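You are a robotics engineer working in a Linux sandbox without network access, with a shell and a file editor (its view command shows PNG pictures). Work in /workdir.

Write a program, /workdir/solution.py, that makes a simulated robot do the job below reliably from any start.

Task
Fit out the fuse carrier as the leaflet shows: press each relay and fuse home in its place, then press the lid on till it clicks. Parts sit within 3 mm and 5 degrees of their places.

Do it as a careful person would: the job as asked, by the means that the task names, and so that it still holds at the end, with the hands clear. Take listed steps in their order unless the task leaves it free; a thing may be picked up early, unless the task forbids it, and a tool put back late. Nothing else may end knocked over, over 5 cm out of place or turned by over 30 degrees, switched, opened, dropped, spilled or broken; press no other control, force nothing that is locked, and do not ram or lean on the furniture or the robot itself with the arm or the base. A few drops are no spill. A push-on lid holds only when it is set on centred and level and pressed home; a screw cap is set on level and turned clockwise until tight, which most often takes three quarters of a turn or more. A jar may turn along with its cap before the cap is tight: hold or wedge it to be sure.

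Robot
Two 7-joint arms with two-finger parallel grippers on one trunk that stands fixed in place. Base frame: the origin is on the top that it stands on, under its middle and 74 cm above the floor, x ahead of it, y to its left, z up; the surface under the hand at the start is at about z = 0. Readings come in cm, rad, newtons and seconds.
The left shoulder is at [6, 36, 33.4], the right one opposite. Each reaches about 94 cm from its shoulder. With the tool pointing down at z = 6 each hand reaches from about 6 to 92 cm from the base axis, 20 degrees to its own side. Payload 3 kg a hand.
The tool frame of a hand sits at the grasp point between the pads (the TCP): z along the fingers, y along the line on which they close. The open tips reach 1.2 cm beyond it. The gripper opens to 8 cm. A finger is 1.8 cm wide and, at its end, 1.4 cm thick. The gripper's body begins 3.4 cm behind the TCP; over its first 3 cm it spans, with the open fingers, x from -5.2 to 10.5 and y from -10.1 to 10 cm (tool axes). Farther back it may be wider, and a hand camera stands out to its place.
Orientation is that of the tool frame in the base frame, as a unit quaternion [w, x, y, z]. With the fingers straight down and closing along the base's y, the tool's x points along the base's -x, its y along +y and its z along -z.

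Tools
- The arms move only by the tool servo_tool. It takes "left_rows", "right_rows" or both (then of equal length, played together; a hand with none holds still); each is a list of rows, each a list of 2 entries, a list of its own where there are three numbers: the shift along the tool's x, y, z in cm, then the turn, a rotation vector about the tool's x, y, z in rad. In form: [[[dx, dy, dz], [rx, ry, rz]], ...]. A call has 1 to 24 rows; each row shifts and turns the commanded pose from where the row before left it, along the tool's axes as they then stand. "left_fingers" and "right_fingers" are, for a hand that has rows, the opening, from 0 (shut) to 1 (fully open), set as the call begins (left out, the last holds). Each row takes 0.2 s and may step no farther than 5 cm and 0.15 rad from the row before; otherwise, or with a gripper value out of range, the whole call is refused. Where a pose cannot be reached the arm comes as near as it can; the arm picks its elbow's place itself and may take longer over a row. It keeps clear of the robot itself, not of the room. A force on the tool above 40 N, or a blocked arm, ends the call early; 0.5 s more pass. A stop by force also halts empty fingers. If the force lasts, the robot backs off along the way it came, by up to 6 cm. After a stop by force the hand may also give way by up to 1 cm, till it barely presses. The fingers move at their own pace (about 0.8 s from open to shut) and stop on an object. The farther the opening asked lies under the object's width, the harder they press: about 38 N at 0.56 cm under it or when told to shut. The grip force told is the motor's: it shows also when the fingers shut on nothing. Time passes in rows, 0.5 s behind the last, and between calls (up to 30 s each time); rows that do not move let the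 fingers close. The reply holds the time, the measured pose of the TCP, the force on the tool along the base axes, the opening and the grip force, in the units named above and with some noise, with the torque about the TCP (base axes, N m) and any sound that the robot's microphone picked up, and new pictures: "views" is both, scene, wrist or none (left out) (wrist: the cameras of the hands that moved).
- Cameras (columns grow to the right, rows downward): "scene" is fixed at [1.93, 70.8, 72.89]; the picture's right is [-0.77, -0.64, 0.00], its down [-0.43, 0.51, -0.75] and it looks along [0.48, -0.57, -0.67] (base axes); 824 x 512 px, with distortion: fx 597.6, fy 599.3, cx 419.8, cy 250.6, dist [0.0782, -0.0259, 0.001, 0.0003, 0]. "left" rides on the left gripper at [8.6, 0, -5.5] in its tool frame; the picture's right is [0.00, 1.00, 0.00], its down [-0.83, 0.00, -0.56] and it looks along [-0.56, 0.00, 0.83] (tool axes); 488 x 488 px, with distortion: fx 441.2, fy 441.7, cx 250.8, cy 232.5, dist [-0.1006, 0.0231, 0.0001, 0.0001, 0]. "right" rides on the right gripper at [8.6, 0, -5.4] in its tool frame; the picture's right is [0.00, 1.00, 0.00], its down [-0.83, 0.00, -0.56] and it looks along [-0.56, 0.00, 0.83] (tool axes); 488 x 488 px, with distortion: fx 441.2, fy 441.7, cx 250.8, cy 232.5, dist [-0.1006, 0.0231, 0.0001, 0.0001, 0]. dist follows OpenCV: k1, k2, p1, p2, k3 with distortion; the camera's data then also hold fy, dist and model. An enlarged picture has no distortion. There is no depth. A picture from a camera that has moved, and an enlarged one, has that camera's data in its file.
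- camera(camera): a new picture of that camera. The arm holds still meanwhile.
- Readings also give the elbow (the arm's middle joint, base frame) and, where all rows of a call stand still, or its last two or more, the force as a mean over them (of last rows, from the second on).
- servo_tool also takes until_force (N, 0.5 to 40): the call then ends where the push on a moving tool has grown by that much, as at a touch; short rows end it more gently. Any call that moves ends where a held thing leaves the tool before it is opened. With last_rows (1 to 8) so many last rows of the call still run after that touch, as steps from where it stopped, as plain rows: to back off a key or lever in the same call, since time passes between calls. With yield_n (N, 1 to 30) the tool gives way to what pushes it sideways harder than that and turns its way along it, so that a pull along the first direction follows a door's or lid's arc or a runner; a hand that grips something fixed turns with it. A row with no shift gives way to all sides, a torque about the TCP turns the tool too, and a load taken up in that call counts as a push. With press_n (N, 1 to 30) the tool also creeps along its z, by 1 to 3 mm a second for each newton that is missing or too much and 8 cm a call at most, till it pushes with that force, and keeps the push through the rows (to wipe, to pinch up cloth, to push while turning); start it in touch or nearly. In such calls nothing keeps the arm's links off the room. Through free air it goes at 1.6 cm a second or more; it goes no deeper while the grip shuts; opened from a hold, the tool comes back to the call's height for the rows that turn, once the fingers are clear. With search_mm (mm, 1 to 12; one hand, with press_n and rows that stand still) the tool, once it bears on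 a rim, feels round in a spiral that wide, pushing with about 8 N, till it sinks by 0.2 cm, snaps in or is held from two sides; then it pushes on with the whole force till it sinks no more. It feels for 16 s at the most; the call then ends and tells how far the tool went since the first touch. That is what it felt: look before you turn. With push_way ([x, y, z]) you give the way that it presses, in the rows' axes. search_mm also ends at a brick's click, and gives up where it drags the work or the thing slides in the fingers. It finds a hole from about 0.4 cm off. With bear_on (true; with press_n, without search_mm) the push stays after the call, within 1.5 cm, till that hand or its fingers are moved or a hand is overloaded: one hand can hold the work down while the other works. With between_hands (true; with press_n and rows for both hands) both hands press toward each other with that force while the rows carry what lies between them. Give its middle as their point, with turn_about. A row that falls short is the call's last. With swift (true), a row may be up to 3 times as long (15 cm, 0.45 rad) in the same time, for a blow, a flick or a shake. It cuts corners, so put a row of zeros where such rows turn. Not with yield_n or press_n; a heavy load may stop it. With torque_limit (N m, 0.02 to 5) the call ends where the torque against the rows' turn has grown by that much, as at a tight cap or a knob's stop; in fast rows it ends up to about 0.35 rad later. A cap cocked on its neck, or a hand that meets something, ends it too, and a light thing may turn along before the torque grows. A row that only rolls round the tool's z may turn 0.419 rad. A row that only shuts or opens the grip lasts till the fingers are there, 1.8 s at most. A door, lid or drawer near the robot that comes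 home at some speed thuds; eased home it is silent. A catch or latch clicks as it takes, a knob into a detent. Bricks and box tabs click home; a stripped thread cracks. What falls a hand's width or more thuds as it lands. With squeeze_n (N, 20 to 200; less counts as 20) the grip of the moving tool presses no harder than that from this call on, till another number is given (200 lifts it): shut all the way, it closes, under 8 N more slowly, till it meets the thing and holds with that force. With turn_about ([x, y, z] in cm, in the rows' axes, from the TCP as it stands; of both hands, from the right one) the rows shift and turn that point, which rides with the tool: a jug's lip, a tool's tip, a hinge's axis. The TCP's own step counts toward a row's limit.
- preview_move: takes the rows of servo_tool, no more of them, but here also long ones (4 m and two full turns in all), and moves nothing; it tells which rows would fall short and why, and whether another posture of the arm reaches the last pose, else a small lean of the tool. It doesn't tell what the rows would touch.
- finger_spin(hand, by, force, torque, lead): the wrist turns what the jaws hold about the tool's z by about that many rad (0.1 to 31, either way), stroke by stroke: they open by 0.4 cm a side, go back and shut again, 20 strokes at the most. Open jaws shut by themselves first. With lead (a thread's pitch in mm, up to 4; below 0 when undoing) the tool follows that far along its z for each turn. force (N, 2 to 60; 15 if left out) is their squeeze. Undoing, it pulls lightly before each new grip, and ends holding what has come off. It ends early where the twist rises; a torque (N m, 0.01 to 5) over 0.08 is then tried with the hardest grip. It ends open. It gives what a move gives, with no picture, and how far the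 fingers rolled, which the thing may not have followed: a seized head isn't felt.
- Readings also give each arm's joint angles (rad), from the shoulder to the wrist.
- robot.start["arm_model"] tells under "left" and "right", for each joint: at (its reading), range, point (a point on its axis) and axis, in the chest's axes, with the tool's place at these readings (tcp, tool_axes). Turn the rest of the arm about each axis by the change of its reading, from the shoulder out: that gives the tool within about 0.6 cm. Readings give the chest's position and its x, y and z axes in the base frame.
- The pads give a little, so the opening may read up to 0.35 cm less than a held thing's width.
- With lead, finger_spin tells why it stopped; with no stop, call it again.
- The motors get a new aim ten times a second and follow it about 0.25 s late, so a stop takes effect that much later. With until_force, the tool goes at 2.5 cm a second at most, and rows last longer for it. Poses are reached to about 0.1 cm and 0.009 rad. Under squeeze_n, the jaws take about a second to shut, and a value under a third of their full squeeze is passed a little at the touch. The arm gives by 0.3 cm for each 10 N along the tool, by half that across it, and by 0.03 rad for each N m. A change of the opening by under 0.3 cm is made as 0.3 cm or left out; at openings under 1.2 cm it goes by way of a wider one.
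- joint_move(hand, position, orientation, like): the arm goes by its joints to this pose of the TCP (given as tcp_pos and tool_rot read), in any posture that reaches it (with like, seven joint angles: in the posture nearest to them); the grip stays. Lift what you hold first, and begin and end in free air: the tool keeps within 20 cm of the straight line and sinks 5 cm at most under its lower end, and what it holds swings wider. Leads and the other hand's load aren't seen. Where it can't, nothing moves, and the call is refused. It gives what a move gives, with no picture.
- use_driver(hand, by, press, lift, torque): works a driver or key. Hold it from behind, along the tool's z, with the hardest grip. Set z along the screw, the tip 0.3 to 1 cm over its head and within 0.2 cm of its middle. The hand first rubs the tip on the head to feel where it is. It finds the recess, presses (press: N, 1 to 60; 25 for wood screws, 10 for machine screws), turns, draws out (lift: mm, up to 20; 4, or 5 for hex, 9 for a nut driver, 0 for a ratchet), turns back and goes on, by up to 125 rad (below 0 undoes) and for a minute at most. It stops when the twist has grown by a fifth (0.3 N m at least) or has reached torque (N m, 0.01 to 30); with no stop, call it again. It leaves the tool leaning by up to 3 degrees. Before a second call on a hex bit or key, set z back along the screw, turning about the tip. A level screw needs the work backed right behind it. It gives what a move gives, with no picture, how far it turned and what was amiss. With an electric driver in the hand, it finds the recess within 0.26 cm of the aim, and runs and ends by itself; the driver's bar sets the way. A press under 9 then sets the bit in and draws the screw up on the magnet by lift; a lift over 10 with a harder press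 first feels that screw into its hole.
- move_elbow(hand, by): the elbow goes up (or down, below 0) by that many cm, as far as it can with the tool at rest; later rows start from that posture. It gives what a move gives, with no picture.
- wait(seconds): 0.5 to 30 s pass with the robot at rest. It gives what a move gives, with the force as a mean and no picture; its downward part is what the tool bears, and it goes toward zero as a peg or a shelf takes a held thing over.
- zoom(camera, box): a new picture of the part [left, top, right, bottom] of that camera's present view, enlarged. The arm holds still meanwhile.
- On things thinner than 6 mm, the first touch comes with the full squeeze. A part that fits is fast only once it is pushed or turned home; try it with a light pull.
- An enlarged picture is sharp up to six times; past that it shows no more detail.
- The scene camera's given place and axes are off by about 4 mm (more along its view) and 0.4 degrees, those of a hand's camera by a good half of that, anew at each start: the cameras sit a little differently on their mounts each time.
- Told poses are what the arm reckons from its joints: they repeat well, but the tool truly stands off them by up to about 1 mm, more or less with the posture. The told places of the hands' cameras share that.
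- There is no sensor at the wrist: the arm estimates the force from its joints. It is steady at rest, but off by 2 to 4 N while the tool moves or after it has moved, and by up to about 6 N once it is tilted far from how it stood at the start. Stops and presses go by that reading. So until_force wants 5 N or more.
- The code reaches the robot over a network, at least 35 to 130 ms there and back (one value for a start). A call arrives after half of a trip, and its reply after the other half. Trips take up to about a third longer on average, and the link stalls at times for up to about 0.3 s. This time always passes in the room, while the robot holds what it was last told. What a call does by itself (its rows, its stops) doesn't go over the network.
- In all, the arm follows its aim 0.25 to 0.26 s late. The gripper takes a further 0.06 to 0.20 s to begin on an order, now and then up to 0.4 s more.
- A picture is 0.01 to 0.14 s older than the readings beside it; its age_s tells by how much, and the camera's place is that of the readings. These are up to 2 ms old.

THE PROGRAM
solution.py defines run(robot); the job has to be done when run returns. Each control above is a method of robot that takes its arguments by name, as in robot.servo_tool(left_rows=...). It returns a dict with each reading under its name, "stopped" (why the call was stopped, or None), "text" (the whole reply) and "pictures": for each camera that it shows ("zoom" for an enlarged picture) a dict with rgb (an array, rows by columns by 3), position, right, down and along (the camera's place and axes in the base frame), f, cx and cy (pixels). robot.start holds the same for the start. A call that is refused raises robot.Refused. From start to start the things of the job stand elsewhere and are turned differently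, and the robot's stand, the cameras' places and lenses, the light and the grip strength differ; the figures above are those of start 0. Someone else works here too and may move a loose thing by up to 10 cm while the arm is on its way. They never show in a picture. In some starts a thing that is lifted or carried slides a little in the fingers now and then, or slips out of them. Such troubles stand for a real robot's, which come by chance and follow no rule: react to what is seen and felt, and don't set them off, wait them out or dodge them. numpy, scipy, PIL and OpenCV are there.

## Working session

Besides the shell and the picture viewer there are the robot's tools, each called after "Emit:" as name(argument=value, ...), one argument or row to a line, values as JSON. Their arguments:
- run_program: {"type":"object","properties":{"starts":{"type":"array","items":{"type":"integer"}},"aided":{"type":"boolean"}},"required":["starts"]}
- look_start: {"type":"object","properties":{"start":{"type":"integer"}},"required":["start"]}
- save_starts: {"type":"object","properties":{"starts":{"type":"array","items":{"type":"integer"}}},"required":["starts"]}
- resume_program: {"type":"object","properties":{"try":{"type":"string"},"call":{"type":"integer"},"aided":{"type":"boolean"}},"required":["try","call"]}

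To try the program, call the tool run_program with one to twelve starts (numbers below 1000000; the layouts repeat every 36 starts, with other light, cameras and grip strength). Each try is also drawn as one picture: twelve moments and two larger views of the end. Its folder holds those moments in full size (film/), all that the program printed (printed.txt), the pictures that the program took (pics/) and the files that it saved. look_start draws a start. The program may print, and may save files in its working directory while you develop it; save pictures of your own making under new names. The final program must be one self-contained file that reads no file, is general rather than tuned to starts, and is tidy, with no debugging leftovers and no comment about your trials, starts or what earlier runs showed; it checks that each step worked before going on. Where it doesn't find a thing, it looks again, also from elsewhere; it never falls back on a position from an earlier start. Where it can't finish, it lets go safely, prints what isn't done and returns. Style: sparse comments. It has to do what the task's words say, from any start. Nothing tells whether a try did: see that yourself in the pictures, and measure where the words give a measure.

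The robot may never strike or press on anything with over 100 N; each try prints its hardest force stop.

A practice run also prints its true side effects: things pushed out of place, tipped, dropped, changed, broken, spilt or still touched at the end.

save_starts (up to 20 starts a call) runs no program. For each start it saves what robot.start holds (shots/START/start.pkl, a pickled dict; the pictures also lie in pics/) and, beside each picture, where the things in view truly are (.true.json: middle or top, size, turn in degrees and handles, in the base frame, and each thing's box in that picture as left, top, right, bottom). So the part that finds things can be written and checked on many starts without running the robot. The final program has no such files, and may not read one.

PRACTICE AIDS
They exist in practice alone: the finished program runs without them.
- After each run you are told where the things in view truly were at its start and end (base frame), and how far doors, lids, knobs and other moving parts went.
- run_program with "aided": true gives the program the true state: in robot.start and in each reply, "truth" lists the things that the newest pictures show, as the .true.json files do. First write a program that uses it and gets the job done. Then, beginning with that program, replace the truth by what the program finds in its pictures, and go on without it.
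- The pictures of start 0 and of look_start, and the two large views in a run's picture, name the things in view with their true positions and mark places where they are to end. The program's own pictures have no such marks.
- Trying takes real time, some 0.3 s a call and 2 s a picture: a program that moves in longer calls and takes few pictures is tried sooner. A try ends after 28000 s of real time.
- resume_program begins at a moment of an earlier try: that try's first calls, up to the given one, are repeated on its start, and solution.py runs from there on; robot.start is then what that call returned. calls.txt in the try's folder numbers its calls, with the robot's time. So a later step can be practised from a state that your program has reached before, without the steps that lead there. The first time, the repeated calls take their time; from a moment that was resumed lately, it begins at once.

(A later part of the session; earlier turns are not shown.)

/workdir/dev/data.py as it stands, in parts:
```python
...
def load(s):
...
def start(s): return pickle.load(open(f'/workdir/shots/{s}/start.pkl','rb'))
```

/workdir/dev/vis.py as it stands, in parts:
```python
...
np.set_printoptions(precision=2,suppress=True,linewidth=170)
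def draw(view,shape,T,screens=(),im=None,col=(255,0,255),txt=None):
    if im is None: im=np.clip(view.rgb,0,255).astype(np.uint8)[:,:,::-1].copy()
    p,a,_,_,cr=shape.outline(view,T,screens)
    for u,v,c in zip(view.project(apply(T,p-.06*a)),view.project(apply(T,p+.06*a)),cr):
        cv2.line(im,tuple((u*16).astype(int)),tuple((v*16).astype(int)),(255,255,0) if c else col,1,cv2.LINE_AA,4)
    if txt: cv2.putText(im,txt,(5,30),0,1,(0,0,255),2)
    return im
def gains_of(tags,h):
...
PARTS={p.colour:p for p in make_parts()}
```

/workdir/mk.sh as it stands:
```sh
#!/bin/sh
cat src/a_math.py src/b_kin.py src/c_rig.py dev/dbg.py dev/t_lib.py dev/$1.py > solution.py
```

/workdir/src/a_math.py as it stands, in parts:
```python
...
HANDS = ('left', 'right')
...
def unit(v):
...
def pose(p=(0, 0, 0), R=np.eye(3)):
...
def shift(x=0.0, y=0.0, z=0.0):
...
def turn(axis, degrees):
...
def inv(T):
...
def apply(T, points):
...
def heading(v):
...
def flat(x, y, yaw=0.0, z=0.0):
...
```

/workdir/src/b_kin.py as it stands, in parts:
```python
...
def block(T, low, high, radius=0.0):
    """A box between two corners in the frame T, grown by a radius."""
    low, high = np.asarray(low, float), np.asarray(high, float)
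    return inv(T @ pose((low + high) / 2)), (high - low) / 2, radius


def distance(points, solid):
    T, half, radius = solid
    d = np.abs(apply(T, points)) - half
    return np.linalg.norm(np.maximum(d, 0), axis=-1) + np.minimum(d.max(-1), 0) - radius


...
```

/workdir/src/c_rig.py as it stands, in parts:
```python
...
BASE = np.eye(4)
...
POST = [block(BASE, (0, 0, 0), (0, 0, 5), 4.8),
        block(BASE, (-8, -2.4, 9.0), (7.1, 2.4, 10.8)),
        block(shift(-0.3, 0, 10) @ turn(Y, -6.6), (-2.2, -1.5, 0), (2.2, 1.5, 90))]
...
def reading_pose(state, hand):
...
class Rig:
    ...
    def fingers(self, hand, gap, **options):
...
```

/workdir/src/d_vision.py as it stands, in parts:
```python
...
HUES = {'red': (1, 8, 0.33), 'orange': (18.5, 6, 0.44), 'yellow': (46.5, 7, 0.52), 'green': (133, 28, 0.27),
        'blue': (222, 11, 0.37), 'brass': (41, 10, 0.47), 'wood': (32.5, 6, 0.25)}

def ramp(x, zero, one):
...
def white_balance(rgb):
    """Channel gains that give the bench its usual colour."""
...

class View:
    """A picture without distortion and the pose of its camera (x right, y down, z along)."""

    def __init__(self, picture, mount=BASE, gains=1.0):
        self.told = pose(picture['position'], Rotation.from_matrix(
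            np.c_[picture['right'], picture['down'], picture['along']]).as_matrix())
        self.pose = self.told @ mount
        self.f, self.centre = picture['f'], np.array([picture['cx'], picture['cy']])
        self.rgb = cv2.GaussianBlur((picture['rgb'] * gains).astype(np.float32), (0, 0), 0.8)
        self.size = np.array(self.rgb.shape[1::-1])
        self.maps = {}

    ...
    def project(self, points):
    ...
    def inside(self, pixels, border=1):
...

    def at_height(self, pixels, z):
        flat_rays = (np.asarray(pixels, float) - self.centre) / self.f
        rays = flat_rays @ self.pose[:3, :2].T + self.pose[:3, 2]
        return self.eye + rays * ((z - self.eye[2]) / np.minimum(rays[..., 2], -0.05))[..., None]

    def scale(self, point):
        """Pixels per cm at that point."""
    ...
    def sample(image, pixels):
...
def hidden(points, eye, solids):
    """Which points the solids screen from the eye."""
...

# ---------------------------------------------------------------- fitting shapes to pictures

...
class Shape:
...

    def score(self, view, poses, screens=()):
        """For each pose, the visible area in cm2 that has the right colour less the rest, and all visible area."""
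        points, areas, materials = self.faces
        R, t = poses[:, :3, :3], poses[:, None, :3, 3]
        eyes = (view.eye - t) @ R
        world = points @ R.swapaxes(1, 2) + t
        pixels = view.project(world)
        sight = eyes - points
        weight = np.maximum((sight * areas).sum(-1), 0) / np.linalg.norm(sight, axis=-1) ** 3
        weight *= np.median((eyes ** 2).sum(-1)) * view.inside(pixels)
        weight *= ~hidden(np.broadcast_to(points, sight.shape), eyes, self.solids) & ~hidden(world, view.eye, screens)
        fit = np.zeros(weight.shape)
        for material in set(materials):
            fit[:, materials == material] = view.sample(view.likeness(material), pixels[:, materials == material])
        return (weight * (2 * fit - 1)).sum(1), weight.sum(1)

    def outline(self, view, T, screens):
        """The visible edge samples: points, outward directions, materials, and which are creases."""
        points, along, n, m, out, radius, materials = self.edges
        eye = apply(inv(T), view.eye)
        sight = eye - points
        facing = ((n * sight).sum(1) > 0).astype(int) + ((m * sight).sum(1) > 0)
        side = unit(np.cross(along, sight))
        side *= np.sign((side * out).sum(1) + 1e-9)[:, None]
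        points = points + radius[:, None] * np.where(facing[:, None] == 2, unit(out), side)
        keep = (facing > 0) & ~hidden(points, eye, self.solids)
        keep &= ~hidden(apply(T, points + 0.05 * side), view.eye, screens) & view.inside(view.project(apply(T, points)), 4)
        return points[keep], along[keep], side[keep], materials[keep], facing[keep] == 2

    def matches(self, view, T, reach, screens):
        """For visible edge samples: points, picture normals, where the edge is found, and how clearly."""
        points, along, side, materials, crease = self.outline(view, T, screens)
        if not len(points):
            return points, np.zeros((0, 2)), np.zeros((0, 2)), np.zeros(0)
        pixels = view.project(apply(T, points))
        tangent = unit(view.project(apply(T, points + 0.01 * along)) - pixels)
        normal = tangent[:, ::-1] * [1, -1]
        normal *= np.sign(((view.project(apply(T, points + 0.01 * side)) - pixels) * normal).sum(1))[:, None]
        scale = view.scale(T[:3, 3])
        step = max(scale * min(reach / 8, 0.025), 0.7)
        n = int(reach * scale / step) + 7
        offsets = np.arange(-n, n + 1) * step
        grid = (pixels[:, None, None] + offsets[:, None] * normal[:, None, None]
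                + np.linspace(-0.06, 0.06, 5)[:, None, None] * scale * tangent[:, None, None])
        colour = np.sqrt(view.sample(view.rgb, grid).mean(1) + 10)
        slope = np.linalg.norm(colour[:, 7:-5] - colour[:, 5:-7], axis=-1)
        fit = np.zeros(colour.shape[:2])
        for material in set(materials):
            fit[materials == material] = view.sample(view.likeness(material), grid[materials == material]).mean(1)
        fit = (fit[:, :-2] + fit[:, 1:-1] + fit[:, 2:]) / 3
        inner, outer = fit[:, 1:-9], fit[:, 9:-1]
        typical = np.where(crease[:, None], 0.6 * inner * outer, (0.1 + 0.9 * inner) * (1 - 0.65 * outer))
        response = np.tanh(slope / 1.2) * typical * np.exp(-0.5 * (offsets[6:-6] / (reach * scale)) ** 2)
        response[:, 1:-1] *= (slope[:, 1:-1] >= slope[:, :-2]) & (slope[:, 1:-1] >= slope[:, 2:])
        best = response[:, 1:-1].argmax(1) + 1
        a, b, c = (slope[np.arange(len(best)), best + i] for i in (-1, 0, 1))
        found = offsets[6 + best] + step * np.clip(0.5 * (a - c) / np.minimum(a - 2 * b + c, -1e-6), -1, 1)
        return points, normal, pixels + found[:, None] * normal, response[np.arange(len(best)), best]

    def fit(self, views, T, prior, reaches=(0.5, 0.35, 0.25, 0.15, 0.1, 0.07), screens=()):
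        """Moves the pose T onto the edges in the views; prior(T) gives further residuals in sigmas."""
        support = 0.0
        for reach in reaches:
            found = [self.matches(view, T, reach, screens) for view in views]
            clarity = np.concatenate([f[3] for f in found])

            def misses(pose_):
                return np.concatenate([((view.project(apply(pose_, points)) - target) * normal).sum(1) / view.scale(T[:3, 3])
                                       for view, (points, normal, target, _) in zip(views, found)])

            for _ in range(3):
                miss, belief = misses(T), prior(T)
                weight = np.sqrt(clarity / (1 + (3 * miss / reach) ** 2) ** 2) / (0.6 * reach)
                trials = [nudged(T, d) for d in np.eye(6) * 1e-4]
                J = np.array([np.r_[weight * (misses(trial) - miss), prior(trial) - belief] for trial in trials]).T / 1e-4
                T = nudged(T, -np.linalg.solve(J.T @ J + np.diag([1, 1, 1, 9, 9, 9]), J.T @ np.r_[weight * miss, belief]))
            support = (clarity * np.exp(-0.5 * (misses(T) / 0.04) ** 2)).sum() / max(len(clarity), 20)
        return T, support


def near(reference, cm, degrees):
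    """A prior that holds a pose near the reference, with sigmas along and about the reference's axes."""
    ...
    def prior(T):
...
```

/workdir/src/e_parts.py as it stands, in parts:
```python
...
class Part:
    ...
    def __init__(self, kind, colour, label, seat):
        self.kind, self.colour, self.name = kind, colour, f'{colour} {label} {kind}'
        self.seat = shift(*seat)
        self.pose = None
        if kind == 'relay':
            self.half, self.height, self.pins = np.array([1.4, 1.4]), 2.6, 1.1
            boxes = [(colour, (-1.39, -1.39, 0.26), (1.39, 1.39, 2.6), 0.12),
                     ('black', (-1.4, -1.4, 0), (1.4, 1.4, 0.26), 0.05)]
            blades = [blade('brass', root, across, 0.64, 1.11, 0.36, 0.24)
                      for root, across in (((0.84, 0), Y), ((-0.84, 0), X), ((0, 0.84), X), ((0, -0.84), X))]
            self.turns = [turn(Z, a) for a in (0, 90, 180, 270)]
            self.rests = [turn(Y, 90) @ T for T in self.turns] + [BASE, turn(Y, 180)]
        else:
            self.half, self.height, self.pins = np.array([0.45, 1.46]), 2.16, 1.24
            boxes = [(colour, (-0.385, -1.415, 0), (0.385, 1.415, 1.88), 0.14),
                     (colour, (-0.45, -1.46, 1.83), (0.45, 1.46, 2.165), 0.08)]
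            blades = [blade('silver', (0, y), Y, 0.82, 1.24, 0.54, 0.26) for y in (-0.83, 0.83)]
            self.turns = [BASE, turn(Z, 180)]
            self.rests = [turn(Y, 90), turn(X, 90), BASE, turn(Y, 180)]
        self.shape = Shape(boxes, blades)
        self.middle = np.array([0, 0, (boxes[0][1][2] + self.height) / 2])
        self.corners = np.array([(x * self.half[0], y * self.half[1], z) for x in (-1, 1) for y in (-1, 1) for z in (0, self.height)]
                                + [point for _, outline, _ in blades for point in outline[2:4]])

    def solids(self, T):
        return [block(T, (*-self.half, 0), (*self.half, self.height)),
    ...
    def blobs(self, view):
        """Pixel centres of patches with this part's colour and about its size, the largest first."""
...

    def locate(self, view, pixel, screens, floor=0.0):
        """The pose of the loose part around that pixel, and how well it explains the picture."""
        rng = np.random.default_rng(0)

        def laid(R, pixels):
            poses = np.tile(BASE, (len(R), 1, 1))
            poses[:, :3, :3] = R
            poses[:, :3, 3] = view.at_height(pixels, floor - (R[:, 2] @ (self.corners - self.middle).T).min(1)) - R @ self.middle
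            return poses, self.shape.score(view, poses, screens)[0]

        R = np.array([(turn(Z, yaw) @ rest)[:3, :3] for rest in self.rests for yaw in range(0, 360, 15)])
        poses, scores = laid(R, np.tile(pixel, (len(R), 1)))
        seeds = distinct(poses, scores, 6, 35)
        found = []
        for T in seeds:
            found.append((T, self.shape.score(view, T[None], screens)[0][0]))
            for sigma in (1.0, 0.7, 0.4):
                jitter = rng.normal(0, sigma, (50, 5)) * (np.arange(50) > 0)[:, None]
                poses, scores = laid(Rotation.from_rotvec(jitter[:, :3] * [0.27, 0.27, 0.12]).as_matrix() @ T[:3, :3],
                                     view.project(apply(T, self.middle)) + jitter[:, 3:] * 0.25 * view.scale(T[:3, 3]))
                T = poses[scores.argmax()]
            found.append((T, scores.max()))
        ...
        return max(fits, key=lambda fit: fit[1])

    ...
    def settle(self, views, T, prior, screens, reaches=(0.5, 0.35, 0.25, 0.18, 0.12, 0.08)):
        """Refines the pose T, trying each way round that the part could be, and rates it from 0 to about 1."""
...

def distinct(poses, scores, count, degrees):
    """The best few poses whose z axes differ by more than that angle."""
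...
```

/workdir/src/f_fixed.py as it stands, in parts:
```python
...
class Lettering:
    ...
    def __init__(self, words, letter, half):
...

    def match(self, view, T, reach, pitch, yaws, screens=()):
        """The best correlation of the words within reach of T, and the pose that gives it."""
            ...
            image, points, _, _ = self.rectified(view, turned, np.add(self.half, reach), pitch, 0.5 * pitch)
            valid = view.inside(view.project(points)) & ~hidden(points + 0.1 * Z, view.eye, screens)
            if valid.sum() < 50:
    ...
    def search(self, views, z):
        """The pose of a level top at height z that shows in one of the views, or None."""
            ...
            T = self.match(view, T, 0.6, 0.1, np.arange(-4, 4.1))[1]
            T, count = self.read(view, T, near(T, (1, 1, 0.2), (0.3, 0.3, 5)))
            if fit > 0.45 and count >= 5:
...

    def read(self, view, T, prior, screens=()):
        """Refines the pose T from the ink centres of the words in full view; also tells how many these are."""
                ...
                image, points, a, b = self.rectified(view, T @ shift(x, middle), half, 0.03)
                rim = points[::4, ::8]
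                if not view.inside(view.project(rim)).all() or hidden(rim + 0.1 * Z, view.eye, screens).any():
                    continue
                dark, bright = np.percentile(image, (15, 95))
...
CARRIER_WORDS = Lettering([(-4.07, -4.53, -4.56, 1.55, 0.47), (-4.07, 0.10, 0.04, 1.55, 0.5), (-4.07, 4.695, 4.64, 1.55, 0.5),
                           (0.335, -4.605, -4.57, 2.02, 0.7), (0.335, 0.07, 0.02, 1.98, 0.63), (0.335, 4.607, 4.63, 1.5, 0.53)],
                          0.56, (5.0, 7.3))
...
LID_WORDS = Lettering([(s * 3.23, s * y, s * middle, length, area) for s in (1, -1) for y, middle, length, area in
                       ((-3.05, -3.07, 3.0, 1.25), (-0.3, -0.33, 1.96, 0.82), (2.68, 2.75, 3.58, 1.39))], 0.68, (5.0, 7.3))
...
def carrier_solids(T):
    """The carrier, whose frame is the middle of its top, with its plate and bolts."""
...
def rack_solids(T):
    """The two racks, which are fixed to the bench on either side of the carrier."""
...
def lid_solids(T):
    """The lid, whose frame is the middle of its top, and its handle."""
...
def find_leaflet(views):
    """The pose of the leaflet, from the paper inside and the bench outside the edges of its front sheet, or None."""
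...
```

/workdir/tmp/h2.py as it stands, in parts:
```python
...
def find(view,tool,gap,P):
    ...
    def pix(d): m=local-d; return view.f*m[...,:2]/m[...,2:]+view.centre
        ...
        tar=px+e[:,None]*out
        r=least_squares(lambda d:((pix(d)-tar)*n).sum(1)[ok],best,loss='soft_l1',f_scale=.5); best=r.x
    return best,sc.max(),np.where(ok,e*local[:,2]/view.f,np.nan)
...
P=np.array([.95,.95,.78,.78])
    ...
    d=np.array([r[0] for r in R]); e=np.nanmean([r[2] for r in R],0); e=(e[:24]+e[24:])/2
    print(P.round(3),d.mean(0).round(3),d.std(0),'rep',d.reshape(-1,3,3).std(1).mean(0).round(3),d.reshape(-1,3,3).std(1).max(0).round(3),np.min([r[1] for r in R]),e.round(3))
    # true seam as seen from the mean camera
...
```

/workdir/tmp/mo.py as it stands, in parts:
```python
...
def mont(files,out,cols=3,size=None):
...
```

```bash
cd /workdir && python - <<'E'
s=open('tmp/h2.py').read()
s=s.replace("lambda d:((pix(d)-tar)*n).sum(1)[ok]","lambda d:np.r_[((pix(d)-tar)*n).sum(1)[ok],d/.5]")
s=s.replace("    print(P.round(3)","    good=np.array([np.isfinite(r[2]).sum() for r in R]); print(np.percentile(good,[0,5,25,50]),np.percentile(d.reshape(-1,3,3).std(1),[50,90,97],axis=0).round(3))\n    print(P.round(3)")
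open('tmp/h2.py','w').write(s)
E
python tmp/h2.py
```

```text
[24.   27.   39.75 44.  ] [[0.01 0.01 0.01]
 [0.03 0.02 0.03]
 [0.05 0.05 0.06]]
[0.95 0.95 0.78 0.78] [ 0.01 -0.02 -0.04] [0.16 0.14 0.24] rep [0.02 0.02 0.02] [0.15 0.13 0.29] 0.39291623 [-0. -0. -0. -0. -0. -0. -0. -0. -0.  0.  0.  0.  0.  0.  0.  0. -0. -0. -0. -0. -0. -0.  0.  0.]
[24. 27. 40. 44.] [[0.01 0.01 0.01]
 [0.03 0.02 0.03]
 [0.05 0.05 0.06]]
[0.93 0.93 0.76 0.76] [ 0.01  0.   -0.  ] [0.16 0.14 0.24] rep [0.02 0.02 0.02] [0.14 0.12 0.28] 0.39410284 [-0. -0. -0. -0. -0. -0. -0. -0. -0. -0. -0. -0.  0.  0.  0.  0. -0. -0. -0. -0. -0. -0.  0.  0.]
[25. 27. 40. 44.] [[0.01 0.01 0.01]
 [0.03 0.02 0.03]
 [0.05 0.05 0.07]]
[0.92 0.93 0.76 0.76] [0.01 0.   0.  ] [0.16 0.14 0.24] rep [0.02 0.02 0.02] [0.14 0.12 0.27] 0.39364305 [-0. -0. -0. -0. -0. -0. -0. -0. -0. -0. -0. -0.  0.  0.  0.  0. -0. -0. -0. -0. -0.  0.  0.  0.]
[0.92 0.93 0.76 0.76]
```

```bash
cd /workdir && grep -l preview dev/*.py; grep -h -i -A3 "preview\|would" runs/00[2-8]*/printed.txt | cut -c1-400 | head -20; python - <<'E'
import pickle,numpy as np
s=pickle.load(open('shots/0/start.pkl','rb'))
print(s.keys()); print({k:(v if k!='rgb' else v.shape) for k,v in s['pictures']['left'].items()})
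L=pickle.load(open('runs/015_start0/log.pkl','rb'))
for i in (4,5): print({k:(v if k!='rgb' else v.shape) for k,v in L[i]['pic'].items()})
E
cat > tmp/s1.py <<'E'
exec(open('dev/vis.py').read())
L=pickle.load(open('runs/015_start0/log.pkl','rb'))
p=PARTS['grey']; v=View(L[17]['pic'],gains=white_balance(L[12]['pic']['rgb']))
T,q=p.settle([v],shift(32.4,-1.6,4.4),near(shift(32.4,-1.6,4.4),1,5),())
print(T,q)
g=np.arange(-1.6,1.6,.01); P=apply(T,np.stack(np.meshgrid(g,g,[2.6],indexing='ij'),-1)[:,:,0]); im=v.sample(v.rgb,v.project(P))
print(np.c_[g[::5],im[::5,120:200].mean((1,2))].T); print(im[45:55,::5].mean((0,2)))
E
python tmp/s1.py
```

```text
dev/dbg.py
dev/e3.py
dev/e5.py
PV left [19.99 -0.04  2.94] -> [8, 0, 3] 24 left hand would fall short: row 24 (row 24: the arm would meet the robot's body; short by 0.5 cm and 0.0 rad; no clear posture reaches the last pose from here; it does with the tool turned by [-0.192, 0.192, 0.0] rad about the base axes)
left at [20.03  0.06 14.  ] err [0.03 0.06 0.  ] rot [-0.344 -0.001 -0.001] q [ 0.323 -0.134  0.925  2.768  0.232  0.464 -2.103] F [0.3, 0.3, -0.6] gap 0.0 t 40.9
left at [13.04 10.58 14.02] err [ 3.04 -4.42  0.02] rot [ 0.115 -0.115 -0.344] q [ 0.372 -1.101  1.358  3.033  1.302  1.126 -2.656] F [-1.2, -0.9, -0.4] gap 0.0 t 42.9
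PV left [13.04 10.58 14.02] -> [2, 15, 3] 17 left hand would fall short: row 2, 3, 4, 5, 6, 7, 8, 10, 12, 14 (row 2: joint 4 at its end (1 is at the shoulder); short by 0.4 cm and 0.0 rad; another posture of the arm reaches the last pose)
left at [20.09  0.   13.99] err [ 0.09  0.   -0.01] rot [0.23  0.228 0.   ] q [-0.199 -0.843  1.552  2.665  1.162  0.951 -2.744] F [-1.1, 0.6, 0.4] gap 0.0 t 44.4
jm left [ 25. -18.   8.] err [ 0.02 -0.02  0.04] [ 0.115 -0.115  0.115] q [ 1.464  0.492 -0.222  2.126  0.201  0.543  1.098] dq 0.046 fkerr [ 0.003 -0.02  -0.001] dt 6.2 None
PV left [ 25.02 -18.02   8.04] -> [13, -30, 3] 23 left hand would fall short: row 14, 15, 16, 17, 18, 19, 20, 21, 22, 23 (row 14: the arm would meet the robot's body; short by 0.8 cm and 0.0 rad; no clear posture reaches the last pose from here)
jm left [30. 10. 34.] err [0.   0.07 0.01] [ 0.115 -0.115 -0.115] q [ 0.141 -0.756  0.606  2.618  0.428  1.215  0.449] dq 0.02 fkerr [-0.014 -0.042 -0.017] dt 3.2 None
jm left [40. 55. 36.] err [-0.02  0.08 -0.02] [ 0.     0.115 -0.115] q [-0.211 -0.527 -0.267  2.501 -0.147  1.157 -0.387] dq 0.006 fkerr [ 0.078 -0.012  0.007] dt 2.5 None
jm right [ 30. -10.  34.] err [0.07 0.1  0.03] [-0.115 -0.229  0.115] q [ 0.14  -0.752  0.607  2.616  0.428  1.211  0.452] dq 0.02 fkerr [ 0.02  -0.021 -0.028] dt 2.3 None
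dict_keys(['stopped', 'text', 'time_s', 'left_tcp_pos', 'left_tool_rot', 'left_force', 'left_ft_torque', 'left_finger_gap', 'left_finger_force', 'left_joint angles', 'left_elbow', 'right_tcp_pos', 'right_tool_rot', 'right_force', 'right_ft_torque', 'right_finger_gap', 'right_finger_force', 'right_joint angles', 'right_elbow', 'chest position', 'chest axes', 'pictures', 'arm_model'])
{'position': array([45.83, 43.21, 39.56]), 'right': array([-3.e-04,  1.e+00,  4.e-04]), 'down': array([ 0.8272, -0.    ,  0.5619]), 'along': array([ 5.619e-01,  5.000e-04, -8.272e-01]), 'f': 441.2, 'cx': 250.8, 'cy': 232.5, 'fy': 441.7, 'dist': array([-1.006e-01,  2.310e-02,  1.000e-04,  1.000e-04,  0.000e+00]), 'model': 'radial', 'age_s': 0.134, 'rgb': (488, 488, 3)}
{'position': array([19.18, -1.96, 30.32]), 'right': array([0.4389, 0.7476, 0.4984]), 'down': array([ 0.5825, -0.659 ,  0.4758]), 'along': array([ 0.6842,  0.0815, -0.7248]), 'f': 414.4, 'cx': 251.1, 'cy': 231.9, 'age_s': 0.122, 'rgb': (488, 488, 3)}
{'position': array([19.18, -1.96, 30.32]), 'right': array([0.4386, 0.748 , 0.4982]), 'down': array([ 0.583 , -0.6586,  0.4758]), 'along': array([ 0.684 ,  0.0818, -0.7249]), 'f': 1285.4, 'cx': 255.1, 'cy': 295.6, 'age_s': 0.132, 'rgb': (488, 488, 3)}
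[[-1.   -0.   -0.03 32.42]
 [ 0.   -1.   -0.   -1.59]
 [-0.03 -0.    1.    4.09]
 [ 0.    0.    0.    1.  ]] 0.5504207880258474
[[ -1.6   -1.55  -1.5   -1.45  -1.4   -1.35  -1.3   -1.25  -1.2   -1.15  -1.1   -1.05  -1.    -0.95  -0.9   -0.85  -0.8   -0.75  -0.7   -0.65  -0.6   -0.55  -0.5
   -0.45  -0.4   -0.35  -0.3   -0.25  -0.2   -0.15  -0.1   -0.05   0.     0.05   0.1    0.15   0.2    0.25   0.3    0.35   0.4    0.45   0.5    0.55   0.6    0.65
    0.7    0.75   0.8    0.85   0.9    0.95   1.     1.05   1.1    1.15   1.2    1.25   1.3    1.35   1.4    1.45   1.5    1.55]
 [119.4  128.89 140.86 149.1  159.23 179.21 192.04 198.33 200.32 201.84 202.37 202.73 202.72 202.37 201.41 151.28 131.87 165.78 170.61 160.67 152.02 164.06 161.07
  153.14 181.33 203.2  203.41 204.07 205.32 206.18 207.56 208.9  209.33 209.93 210.57 199.62 194.1  193.82 192.58 188.85 205.25 213.51 213.78 213.99 214.73 214.95
  214.99 214.84 210.17 207.22 256.31 256.58 256.63 256.62 256.61 256.7  256.53 227.12 139.21 126.78 126.41 126.38 126.28 126.28]]
[113.27 112.55 112.69 110.66 110.59 144.06 154.46 185.34 192.32 192.36 193.7  194.7  194.52 195.15 195.49 196.95 198.45 199.44 199.79 201.01 200.96 201.05 201.09 200.81
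 201.19 202.65 202.8  203.38 202.86 202.69 202.07 201.71 202.52 203.54 202.61 202.34 201.86 202.28 201.91 201.24 199.78 200.35 200.69 201.44 200.81 201.21 200.1  199.17
 198.8  199.18 197.89 198.21 197.44 196.74 197.31 196.88 196.61 189.91 173.67 174.38 108.1  108.44 110.01 109.91]
```

```bash
cd /workdir && cp -r src /tmp/src_ctx2 && python - <<'E'
import re
def sub(f,a,b,n=1):
    s=open(f).read(); assert s.count(a)>=1,(f,a); s=s.replace(a,b) if n==0 else s.replace(a,b,n); open(f,'w').write(s)
f='src/b_kin.py'
sub(f,"(high - low) / 2, radius","np.abs(high - low) / 2, radius")
sub(f,'''def distance(points, solid):''','''def hand_solids(T, gap):
    """The gripper as boxes: finger ends, finger stems, body, the box on its back, camera, stalk and wrist."""
    half = gap / 2
    return ([block(T, (-0.9, s * half, -0.55), (0.9, s * (half + 1.4), 1.21)) for s in (-1, 1)]
            + [block(T, (-1.05, s * (half + 0.75), -3.4), (1.05, s * (half + 2.4), -0.55)) for s in (-1, 1)]
            + [block(T, (-1.6, -9.3, -12), (1.6, 9.3, -4.3), 0.9), block(T, (-5.2, -1.4, -8.2), (0, 1.4, -4.6)),
               block(T, (7.2, -1.7, -7.0), (10.2, 1.7, -3.7), 0.3), block(T, (0, -0.8, -9.8), (7.5, 0.8, -6.3)),
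               block(T, (0, 0, -24), (0, 0, -13), 5.2)])


def distance(points, solid):''')
f='src/d_vision.py'
sub(f,"'brass': (41, 10, 0.47)","'brass': (44, 12, 0.45)")
sub(f,'''    def __init__(self, picture, mount=BASE, gains=1.0):
        self.told = pose(picture['position'], Rotation.from_matrix(
            np.c_[picture['right'], picture['down'], picture['along']]).as_matrix())
        self.pose = self.told @ mount
''','''    def __init__(self, picture, mount=BASE, gains=1.0):
        self.pose = camera_pose(picture) @ mount
        self.screens = []
''')
sub(f,'''class View:
    """A picture without distortion and the pose of its camera (x right, y down, z along)."""
''','''def camera_pose(picture):
    axes = np.c_[picture['right'], picture['down'], picture['along']]
    return pose(picture['position'], Rotation.from_matrix(axes).as_matrix())


class View:
    """A picture without distortion, the pose of its camera (x right, y down, z along), and what may block its sight."""
''')
sub(f,'''    def at_height(self''','''    def shows(self, points, border=1):
        return self.inside(self.project(points), border) & ~hidden(points, self.eye, self.screens)

    def at_height(self''')
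sub(f,'''# ---------------------------------------------------------------- fitting shapes''','''def find_mount(view, tool, gap):
    """How far the camera sits off its told place, from the seams between the black pads and the white fingers."""
    seam = np.r_[np.linspace((0.88, 0.925, 0.8), (0.88, 0.925, -0.2), 12),
                 np.linspace((0.5, 0.76, -0.55), (-0.6, 0.76, -0.55), 12)] + Y * gap / 2
    local = apply(inv(view.pose) @ tool, np.r_[seam, seam * [1, -1, 1]])
    outward, white = np.sign(local[:, :1]) * [1, 0], ramp(view.rgb.min(2), 50, 150)
    best = np.zeros(3)
    for span, reach in ((0.9, 7), (0.24, 3), (0.09, 1.5)):
        guesses = best + np.array(list(itertools.product(np.linspace(-span, span, 13), repeat=3)))
        moved = local - guesses[:, None]
        pixels = view.f * moved[..., :2] / moved[..., 2:] + view.centre
        contrast = (view.sample(white, pixels + reach * outward) - view.sample(white, pixels - reach * outward)).mean(1)
        best = guesses[contrast > 0.97 * contrast.max()].mean(0)
    return best


# ---------------------------------------------------------------- fitting shapes''')
sub(f,"def score(self, view, poses, screens=()):","def score(self, view, poses):")
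sub(f,"~hidden(world, view.eye, screens)","~hidden(world, view.eye, view.screens)")
sub(f,"def outline(self, view, T, screens):","def outline(self, view, T):")
sub(f,"keep &= ~hidden(apply(T, points + 0.05 * side), view.eye, screens) & view.inside(view.project(apply(T, points)), 4)","keep &= view.shows(apply(T, points + 0.05 * side), 4)")
sub(f,"def matches(self, view, T, reach, screens):","def matches(self, view, T, reach):")
sub(f,"self.outline(view, T, screens)","self.outline(view, T)")
sub(f,"0.15, 0.1, 0.07), screens=()):","0.15, 0.1, 0.07)):")
sub(f,"self.matches(view, T, reach, screens)","self.matches(view, T, reach)")
f='src/f_fixed.py'
sub(f,"yaws, screens=()):","yaws):")
sub(f,"valid = view.inside(view.project(points)) & ~hidden(points + 0.1 * Z, view.eye, screens)","valid = view.shows(points + 0.1 * Z)")
sub(f,"def read(self, view, T, prior, screens=()):","def read(self, view, T, prior):")
sub(f,'''                rim = points[::4, ::8]
                if not view.inside(view.project(rim)).all() or hidden(rim + 0.1 * Z, view.eye, screens).any():
''','''                if not view.shows(points[::4, ::8] + 0.1 * Z).all():
''')
sub(f,"near(T, (1, 1, 0.2), (0.3, 0.3, 5))","near(T, (1, 1, 0.05), (0.1, 0.1, 5))")
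s=open('src/e_parts.py').read()
a=s.index("    def locate("); b=s.index("def distinct(")
s=s[:a]+'''    def locate(self, view, pixel, supports):
        """The pose of the loose part around that pixel, and how well it explains the picture."""
        R = np.array([(turn(Z, yaw) @ rest)[:3, :3] for rest in self.rests for yaw in range(0, 360, 15)])
        around = np.array([(x, y, 0) for x in (-0.7, 0.7) for y in (-0.7, 0.7)])
        floors = [z for z in {0.0, *(top_of(solid) for solid in supports)}
                  if z in terrain(view.at_height(pixel, z + self.half[0]) + around, supports)]
        fits = []
        for floor in floors or [0.0]:
            poses, scores = self.laid(view, R, np.tile(pixel, (len(R), 1)), floor)
            seeds = distinct(poses, scores, 6, 35)
            fits += [self.settle([view], T, self.lying(T)) for T in seeds[:3]]
            if floor == min(floors, default=0.0) and self.room(fits[0][0], supports) < 1.5:
                leaning = [self.settle([view], T, self.leaning(T, supports)) for T in self.tilted(view, seeds, floor)]
                fits += [(T, rating - 0.03) for T, rating in leaning if self.room(T, supports) < 0.6]
        return max(fits, key=lambda fit: fit[1])

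    def laid(self, view, R, pixels, floor):
        """Poses with those rotations that lie on the floor behind those pixels, and their scores."""
        poses = np.tile(BASE, (len(R), 1, 1))
        poses[:, :3, :3] = R
        poses[:, :3, 3] = view.at_height(pixels, floor - (R[:, 2] @ (self.corners - self.middle).T).min(1)) - R @ self.middle
        return poses, self.shape.score(view, poses)[0]

    def tilted(self, view, seeds, floor):
        """The best few poses that a random search over tilts finds from the seeds."""
        rng, found = np.random.default_rng(0), []
        for T in seeds:
            for sigma in (1.0, 0.7, 0.4):
                jitter = rng.normal(0, sigma, (50, 5)) * (np.arange(50) > 0)[:, None]
                R = Rotation.from_rotvec(jitter[:, :3] * [0.27, 0.27, 0.12]).as_matrix() @ T[:3, :3]
                pixels = view.project(apply(T, self.middle)) + jitter[:, 3:] * 0.25 * view.scale(T[:3, 3])
                poses, scores = self.laid(view, R, pixels, floor)
                T = poses[scores.argmax()]
            found.append((T, scores.max()))
        return seeds[:1] + distinct(*map(np.array, zip(*found)), 3, 12)

    def room(self, T, solids):
        points = apply(T, self.skin)
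        return min((distance(points, solid).min() for solid in solids), default=9.0)

    def lying(self, T):
        """A prior for a part that lies flat at the height of T."""
        up, floor = T[2, :3], apply(T, self.corners)[:, 2].min()
        return lambda P: np.r_[(P[2, :3] - up) / 0.02, (apply(P, self.corners)[:, 2].min() - floor) / 0.1]

    def leaning(self, T, supports):
        """A prior for a part that is turned about as T is and touches the bench and a support."""
        about_there, floor = near(T, 3.0, 14), apply(T, self.corners)[:, 2].min()
        close = [solid for solid in supports if self.room(T, [solid]) < 2]
        return lambda P: np.r_[about_there(P), (apply(P, self.corners)[:, 2].min() - floor) / 0.15, self.room(P, close) / 0.3]

    def stripe(self, view, poses):
        """For each way round that a relay could be, how much its white stripe speaks for it."""
        line = np.linspace((-1.05, -0.9, self.height), (-1.05, 0.9, self.height), 9)
        points = np.array([apply(T, line) for T in poses])
        if self.kind != 'relay' or unit(view.eye - points[0, 0]) @ poses[0, :3, 2] < 0.3 or view.shows(points).mean(1).min() < 0.5:
            return 0.0
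        white = np.median(view.sample(view.rgb.min(2), view.project(points)), axis=1)
        return 12 * np.clip(white / np.median(white) - 1.06, 0, 0.2)

    def settle(self, views, T, prior, reaches=(0.5, 0.35, 0.25, 0.18, 0.12, 0.08), turning=True):
        """Refines the pose T, trying each way round that the part could be, and rates it from 0 to about 1."""
        T, _ = self.shape.fit(views, T, prior, reaches[:2])
        poses = np.array([T @ way for way in self.turns])
        votes = sum(self.shape.score(view, poses)[0] + self.stripe(view, poses) for view in views)
        way = self.turns[votes.argmax()] if turning and self.kind == 'relay' else BASE
        T, support = self.shape.fit(views, T @ way, lambda P: prior(P @ inv(way)), reaches[2:])
        score, area = np.mean([self.shape.score(view, T[None]) for view in views], 0)[:, 0]
        return T, score / (area + 4 * self.half[0] + 3) + 0.8 * support


def top_of(solid):
    T, half, radius = solid
    return round(inv(T)[2, 3] + half[2] + radius, 1)


def terrain(points, supports):
    """The height of the bench or of the level support at each point."""
    heights = np.zeros(len(points))
    for solid in supports:
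        over = distance(points * [1, 1, 0] + Z * inv(solid[0])[2, 3], solid) <= 0
        heights[over] = np.maximum(heights[over], top_of(solid))
    return heights


'''+s[b:]
s=s.replace('''                                + [point for _, outline, _ in blades for point in outline[2:4]])
''','''                                + [point for _, outline, _ in blades for point in outline[2:4]])
        self.skin = np.r_[self.corners, self.shape.edges[0][::3], self.shape.faces[0][::2]]
''')
open('src/e_parts.py','w').write(s)
sub('dev/vis.py',"def draw(view,shape,T,screens=(),im=None","def draw(view,shape,T,im=None")
sub('dev/vis.py',"shape.outline(view,T,screens)","shape.outline(view,T)")
E
cat > tmp/v3.py <<'E'
exec(open('dev/vis.py').read())
from multiprocessing import Pool
def tool_of(t): return reading_pose({'a_tool_rot':t['R'],'a_tcp_pos':t['p']},'a')
def one(s):
    tags,Tr=load(s); G={h:gains_of(tags,h) for h in HANDS}
    M={h:pose(np.median([find_mount(View(t['pic']),tool_of(t),t['gap']) for t in tags if t['tag']=='full' and t['cam']==h],0)) for h in HANDS}
    V=[View(t['pic'],M[t['cam']],G[t['cam']]) for t in tags if t['tag']=='full']
    C=CARRIER_WORDS.search(V,4.4); L=LID_WORDS.search(V,4.4); F=find_leaflet(V)
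    l=Tr['fuse carrier lid']
    print(s,C[:3,3],round(heading(C[:3,0]),1),L[:3,3]-[*l['centre'][:2],4.4],round((heading(L[:3,1])-l['yaw']+90)%180-90,1))
    return dict(C=C,L=L,F=F,M=M,G=G)
cv2.setNumThreads(1)
R=Pool(2).map(one,range(36),1); pickle.dump(R,open('tmp/fixed.pkl','wb'))
m=pickle.load(open('tmp/mounts.pkl','rb')); d=np.array([R[s]['M'][h][:3,3]-m[s,h] for s in range(36) for h in HANDS]); print(d.mean(0),d.std(0),abs(d).max(0))
E
time python tmp/v3.py
```

```text
0 [30.01  2.89  4.37] -0.3 [ 0.07 -0.2  -0.09] 0.0
2 [24.89 -2.07  4.36] 0.1 [-0.04 -0.06 -0.07] -0.4
5 [29.31 -6.54  4.85] 0.1 [-0.44  0.46  0.36] 0.5
7 [ 19.92 -12.09   4.39] 0.3 [ 0.1  -0.15 -0.02] 0.2
9 [29.73 -6.89  4.41] 0.3 [-0.15  0.28 -0.03] 0.4
11 [29.86 -7.09  4.39] 0.3 [ 0.03  0.   -0.03] -0.2
12 [29.89  3.14  4.39] 0.1 [-0.01  0.09 -0.13] -0.1
14 [29.98  2.99  4.38] 0.2 [ 0.14 -0.07 -0.05] -0.1
17 [29.93  3.11  4.41] -0.1 [-0.08  0.05 -0.03] -0.4
18 [29.91 -7.02  4.37] 0.0 [-0.03  0.   -0.03] 0.1
20 [24.93 -2.04  4.35] -0.1 [ 0.   -0.05 -0.02] 0.2
23 [30.01 -6.99  4.34] 0.1 [ 0.16 -0.05 -0.04] 0.4
25 [24.91 -6.96  4.43] -0.1 [ 0.03 -0.02 -0.03] -0.1
27 [24.92 -1.78  4.36] 0.1 [ 0.06  0.14 -0.02] 0.9
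29 [30.03  2.9   4.38] -0.2 [ 0.   -0.19 -0.03] -0.1
31 [29.92 -7.    4.38] 0.1 [-0.06 -0.03 -0.1 ] 0.2
33 [24.75 -6.99  4.37] 0.2 [-0.16  0.05 -0.06] -0.0
35 [30.1   3.05  4.41] -0.2 [ 0.08  0.09 -0.07] 0.1
1 [29.87  3.07  4.38] 0.4 [ 0.16  0.12 -0.15] -2.3
3 [ 25.01 -11.99   4.37] 0.2 [-0.15 -0.02 -0.1 ] 0.2
4 [24.87  2.92  4.39] -0.1 [-0.15 -0.11 -0.08] -0.4
6 [29.85 -7.13  4.38] 0.1 [-0.11 -0.15 -0.05] 0.3
8 [29.98 -2.    4.41] 0.0 [ 0.06  0.01 -0.05] -0.1
10 [29.95  2.99  4.39] 0.1 [ 0.1  -0.06 -0.04] 0.4
13 [29.92  2.9   4.34] -0.1 [-0.01 -0.28 -0.05] 0.1
15 [29.87  2.97  4.38] -0.2 [ 0.06 -0.12 -0.  ] -0.0
16 [29.81 13.13  4.35] -0.0 [ 0.04 -0.09 -0.06] -0.0
19 [29.87  3.03  4.38] -0.1 [-0.01 -0.03 -0.06] -0.3
21 [24.81 -1.98  4.39] 0.2 [-0.18  0.3  -0.18] -1.4
22 [29.91 -6.84  4.35] -0.1 [-0.    0.16 -0.08] -0.3
24 [ 29.93 -17.14   4.38] -0.2 [-0.13 -0.25 -0.03] -0.2
26 [29.96 12.98  4.39] -0.2 [ 0.1  -0.15 -0.02] 0.3
28 [29.94  2.92  4.37] 0.1 [-0.06  0.08 -0.1 ] -0.2
30 [24.95 -2.06  4.34] 0.3 [ 0.06 -0.01 -0.07] 0.5
32 [29.94 12.82  4.34] -0.2 [-0.02 -0.06 -0.05] 0.5
34 [24.9  -7.04  4.38] 0.0 [-0.13 -0.12 -0.04] 0.3
[-0.   -0.01 -0.01] [0.02 0.02 0.04] [0.15 0.09 0.25]
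real	1m39.272s
user	3m2.187s
sys	0m2.692s
```

```bash
cd /workdir && cat > tmp/q.py <<'E'
exec(open('dev/vis.py').read())
R=pickle.load(open('tmp/fixed.pkl','rb'))
for s in (5,1,21): print(s,[R[s]['M'][h][:3,3] for h in HANDS])
ims=[]
for s in (5,1,21):
    tags,Tr=load(s); r=R[s]
    for t in tags:
        if t['tag']!='full': continue
        v=View(t['pic'],r['M'][t['cam']],r['G'][t['cam']])
        o=[]
        for W,T in ((CARRIER_WORDS,r['C']),(LID_WORDS,r['L'])):
            T=pose(T[:3,3]*[1,1,0]+4.4*Z,T[:3,:3])
            f,T2=W.match(v,T,1.5,.1,np.arange(-4,4.1)); T3,c=W.read(v,T2,near(T2,(1,1,2),(0.1,0.1,5)))
            if c: o.append(f'{f:.2f} {T3[:3,3]} {heading(T3[:3,0]):.1f} n{c}')
        print(s,t['cam'],o)
E
python tmp/q.py
```

```text
5 [array([0.31, 0.06, 0.17]), array([-0.16, -0.54, -0.61])]
1 [array([ 0.09, -0.05,  0.25]), array([-0.35,  0.06, -0.41])]
21 [array([0.19, 0.19, 0.04]), array([-0.08,  0.01, -0.38])]
5 left ['0.90 [29.83 -7.03  4.33] 0.1 n6']
5 left ['0.14 [29.78 -7.02  4.37] 0.1 n2']
5 left []
5 right ['0.90 [29.32 -6.53  5.06] 0.1 n6', '0.56 [ 42.2  -33.42   4.95] 73.5 n3']
5 right ['0.88 [29.46 -6.56  5.22] 0.1 n6', '0.51 [ 42.59 -33.55   4.43] 72.6 n1']
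5 right ['0.91 [ 42.29 -33.26   4.99] 73.5 n6']
1 left ['0.89 [29.86  3.07  4.33] 0.4 n6']
1 left ['0.47 [29.91  3.07  4.23] 0.2 n6']
1 left []
1 right ['0.89 [29.8   3.14  4.45] 0.1 n6', '0.46 [ 48.74 -22.81   2.75] -154.0 n4']
1 right ['0.30 [29.8   3.15  4.67] 0.3 n2']
1 right ['0.73 [ 49.16 -22.69   3.48] -153.0 n5']
21 left ['0.90 [24.83 -1.95  4.3 ] -0.2 n6']
21 left ['0.69 [24.79 -2.01  4.41] -0.0 n4']
21 left []
21 right ['0.90 [24.81 -1.98  4.35] 0.2 n6', '0.74 [ 44.55 -22.99   4.11] 14.1 n5']
21 right ['0.91 [24.81 -2.08  4.44] 0.1 n6', '0.62 [ 44.68 -22.96   3.95] 13.7 n3']
21 right ['0.44 [ 44.81 -23.34   3.84] 13.2 n5']
```

```bash
cd /workdir && cat > tmp/q.py <<'E'
exec(open('dev/vis.py').read())
ims=[]
for s in range(36):
    tags,Tr=load(s); l=Tr['fuse carrier lid']
    if l['tilt'] or abs(l['centre'][2]-3.1)>.05: print(s,l)
    if s in (1,21):
        print(l,Tr['leaflet'])
        ims+=[t['pic']['rgb'][:,:,::-1] for t in tags if t['tag']=='full' and t['cam']=='right']
mont(ims,'tmp/a.png',3)
E
python tmp/q.py
```

```text
{'name': 'fuse carrier lid', 'centre': [48.6, -23.0, 3.1], 'size': [15.8, 11.0, 6.2], 'yaw': -60.0, 'tilt': 0, 'foot_top_z': [0.0, 6.2]} {'name': 'leaflet', 'centre': [47.6, 18.0, 13.3], 'size': [42.0, 19.3, 26.5], 'yaw': -86.0, 'tilt': 0, 'foot_top_z': [0.0, 26.5]}
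{'name': 'fuse carrier lid', 'centre': [44.6, -22.9, 3.1], 'size': [15.8, 11.0, 6.2], 'yaw': -76.0, 'tilt': 0, 'foot_top_z': [0.0, 6.2]} {'name': 'leaflet', 'centre': [51.6, 10.9, 13.3], 'size': [42.0, 19.3, 26.5], 'yaw': -92.0, 'tilt': 0, 'foot_top_z': [0.0, 26.5]}
```

View /workdir/tmp/a.png

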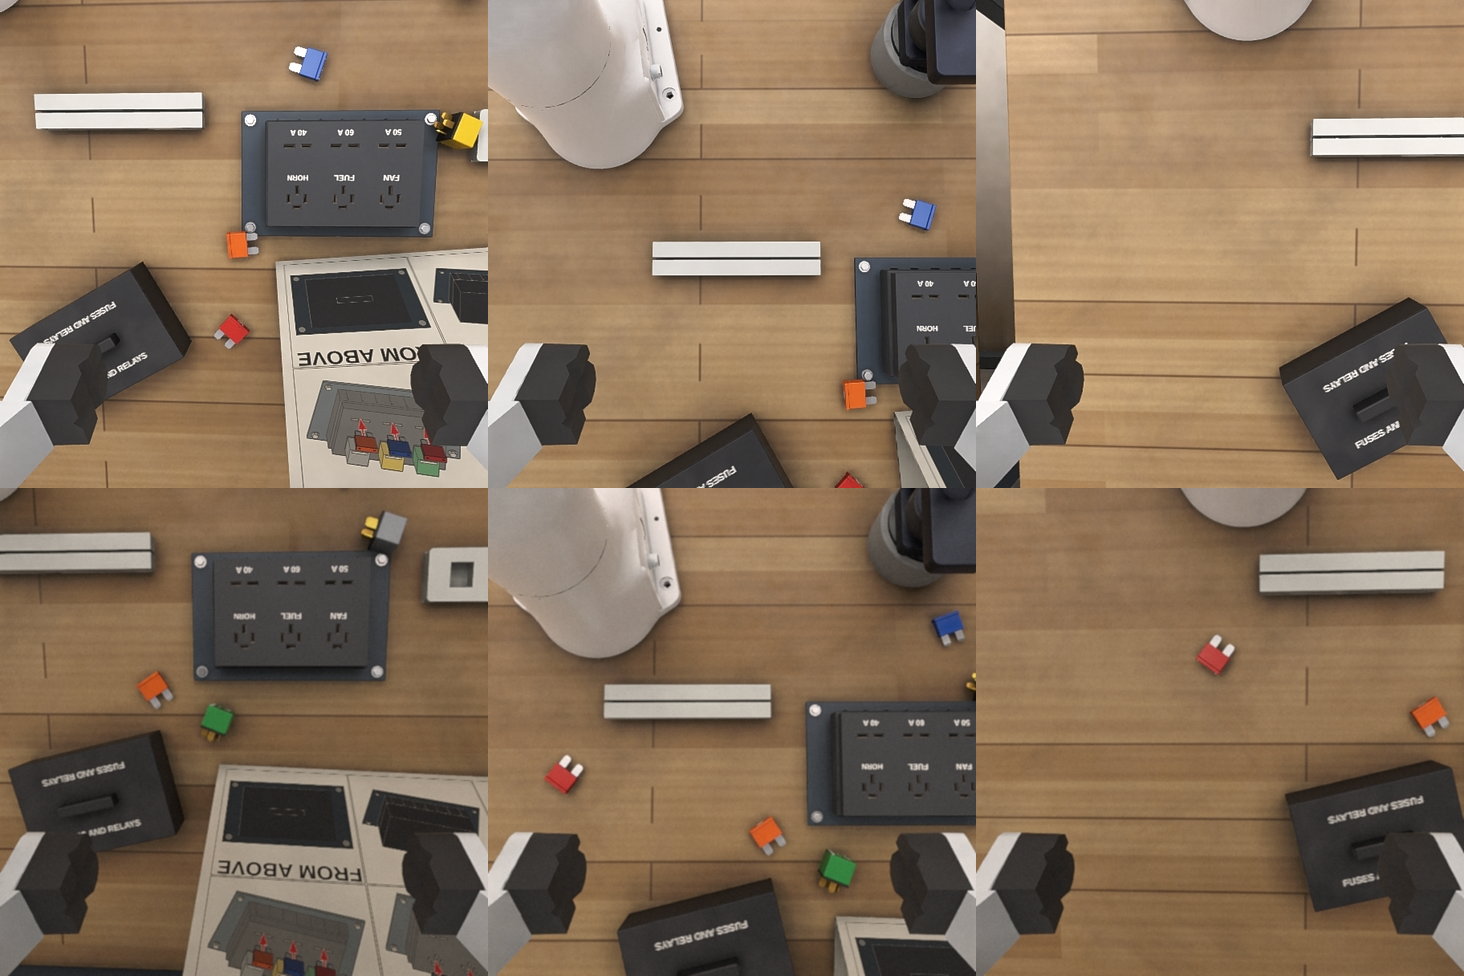

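```bash
cd /workdir && cat > tmp/v1.py <<'E'
exec(open('dev/vis.py').read())
from multiprocessing import Pool
FX=pickle.load(open('tmp/fixed.pkl','rb'))
FX[5]['M']['right']=pose((0,0,0)); FX[5]['C']=flat(29.85,-7.03,0,4.4); FX[5]['L']=flat(42.7,-33.7,73.5,4.4)
pickle.dump(FX,open('tmp/fixed.pkl','wb'))
def tool_of(t): return reading_pose({'a_tool_rot':t['R'],'a_tcp_pos':t['p']},'a')
def one(s):
    out=[]; r=FX[s]; C=flat(*r['C'][:2,3],0,4.4)
    sup=carrier_solids(C)+rack_solids(C)+lid_solids(r['L'])[:1]
    tags,Tr=load(s)
    for t in tags:
        if t['tag']=='full': continue
        p=PARTS[t['tag'].split()[0]]; v=View(t['pic'],r['M'][t['cam']],r['G'][t['cam']]); tr=Tr[t['tag']]
        v.screens=hand_solids(tool_of(t),t['gap'])[:4]+sup[:1]+sup[-1:]+POST
        t0=time.time(); b=sorted(p.blobs(v),key=lambda c:np.linalg.norm(c-244))
        if not b: out.append((s,p.colour,None,0,9,9,cv2.resize(t['pic']['rgb'][:,:,::-1],(244,244)),0)); continue
        T,q=p.locate(v,b[0],sup)
        c=apply(T,[0,0,(p.height-p.pins)/2]); tilt=np.degrees(np.arccos(T[2,2]))
        out.append((s,p.colour,T,q,np.linalg.norm(c-tr['centre']),tilt-tr['tilt'],cv2.resize(draw(v,p.shape,T,txt=f'{s} {q:.2f} {tilt:.0f}/{tr["tilt"]}'),(244,244),interpolation=cv2.INTER_AREA),time.time()-t0))
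    return out
cv2.setNumThreads(1)
R=sum(Pool(2).map(one,range(36)),[])
pickle.dump([r[:6] for r in R],open('tmp/fits.pkl','wb'))
print(len(R),np.mean([r[7] for r in R]),np.percentile([r[3] for r in R],[2,5,10,50,90]),np.percentile([abs(r[5]) for r in R],[50,75,90,95]),np.percentile([abs(r[4]) for r in R],[50,75,90,95]))
bad=[r for r in R if r[4]>.6 or abs(r[5])>8 or r[3]<.6]
print(len(bad)); mont([r[6] for r in bad][:32],'tmp/a.png',8,200)
E
time python tmp/v1.py
```

```text
432 0.23435807448846321 [0.   0.32 0.54 0.92 1.1 ] [1.99 2.89 3.63 9.43] [0.16 0.23 0.49 0.78]
78
real	0m57.278s
user	1m40.916s
sys	0m0.233s
```

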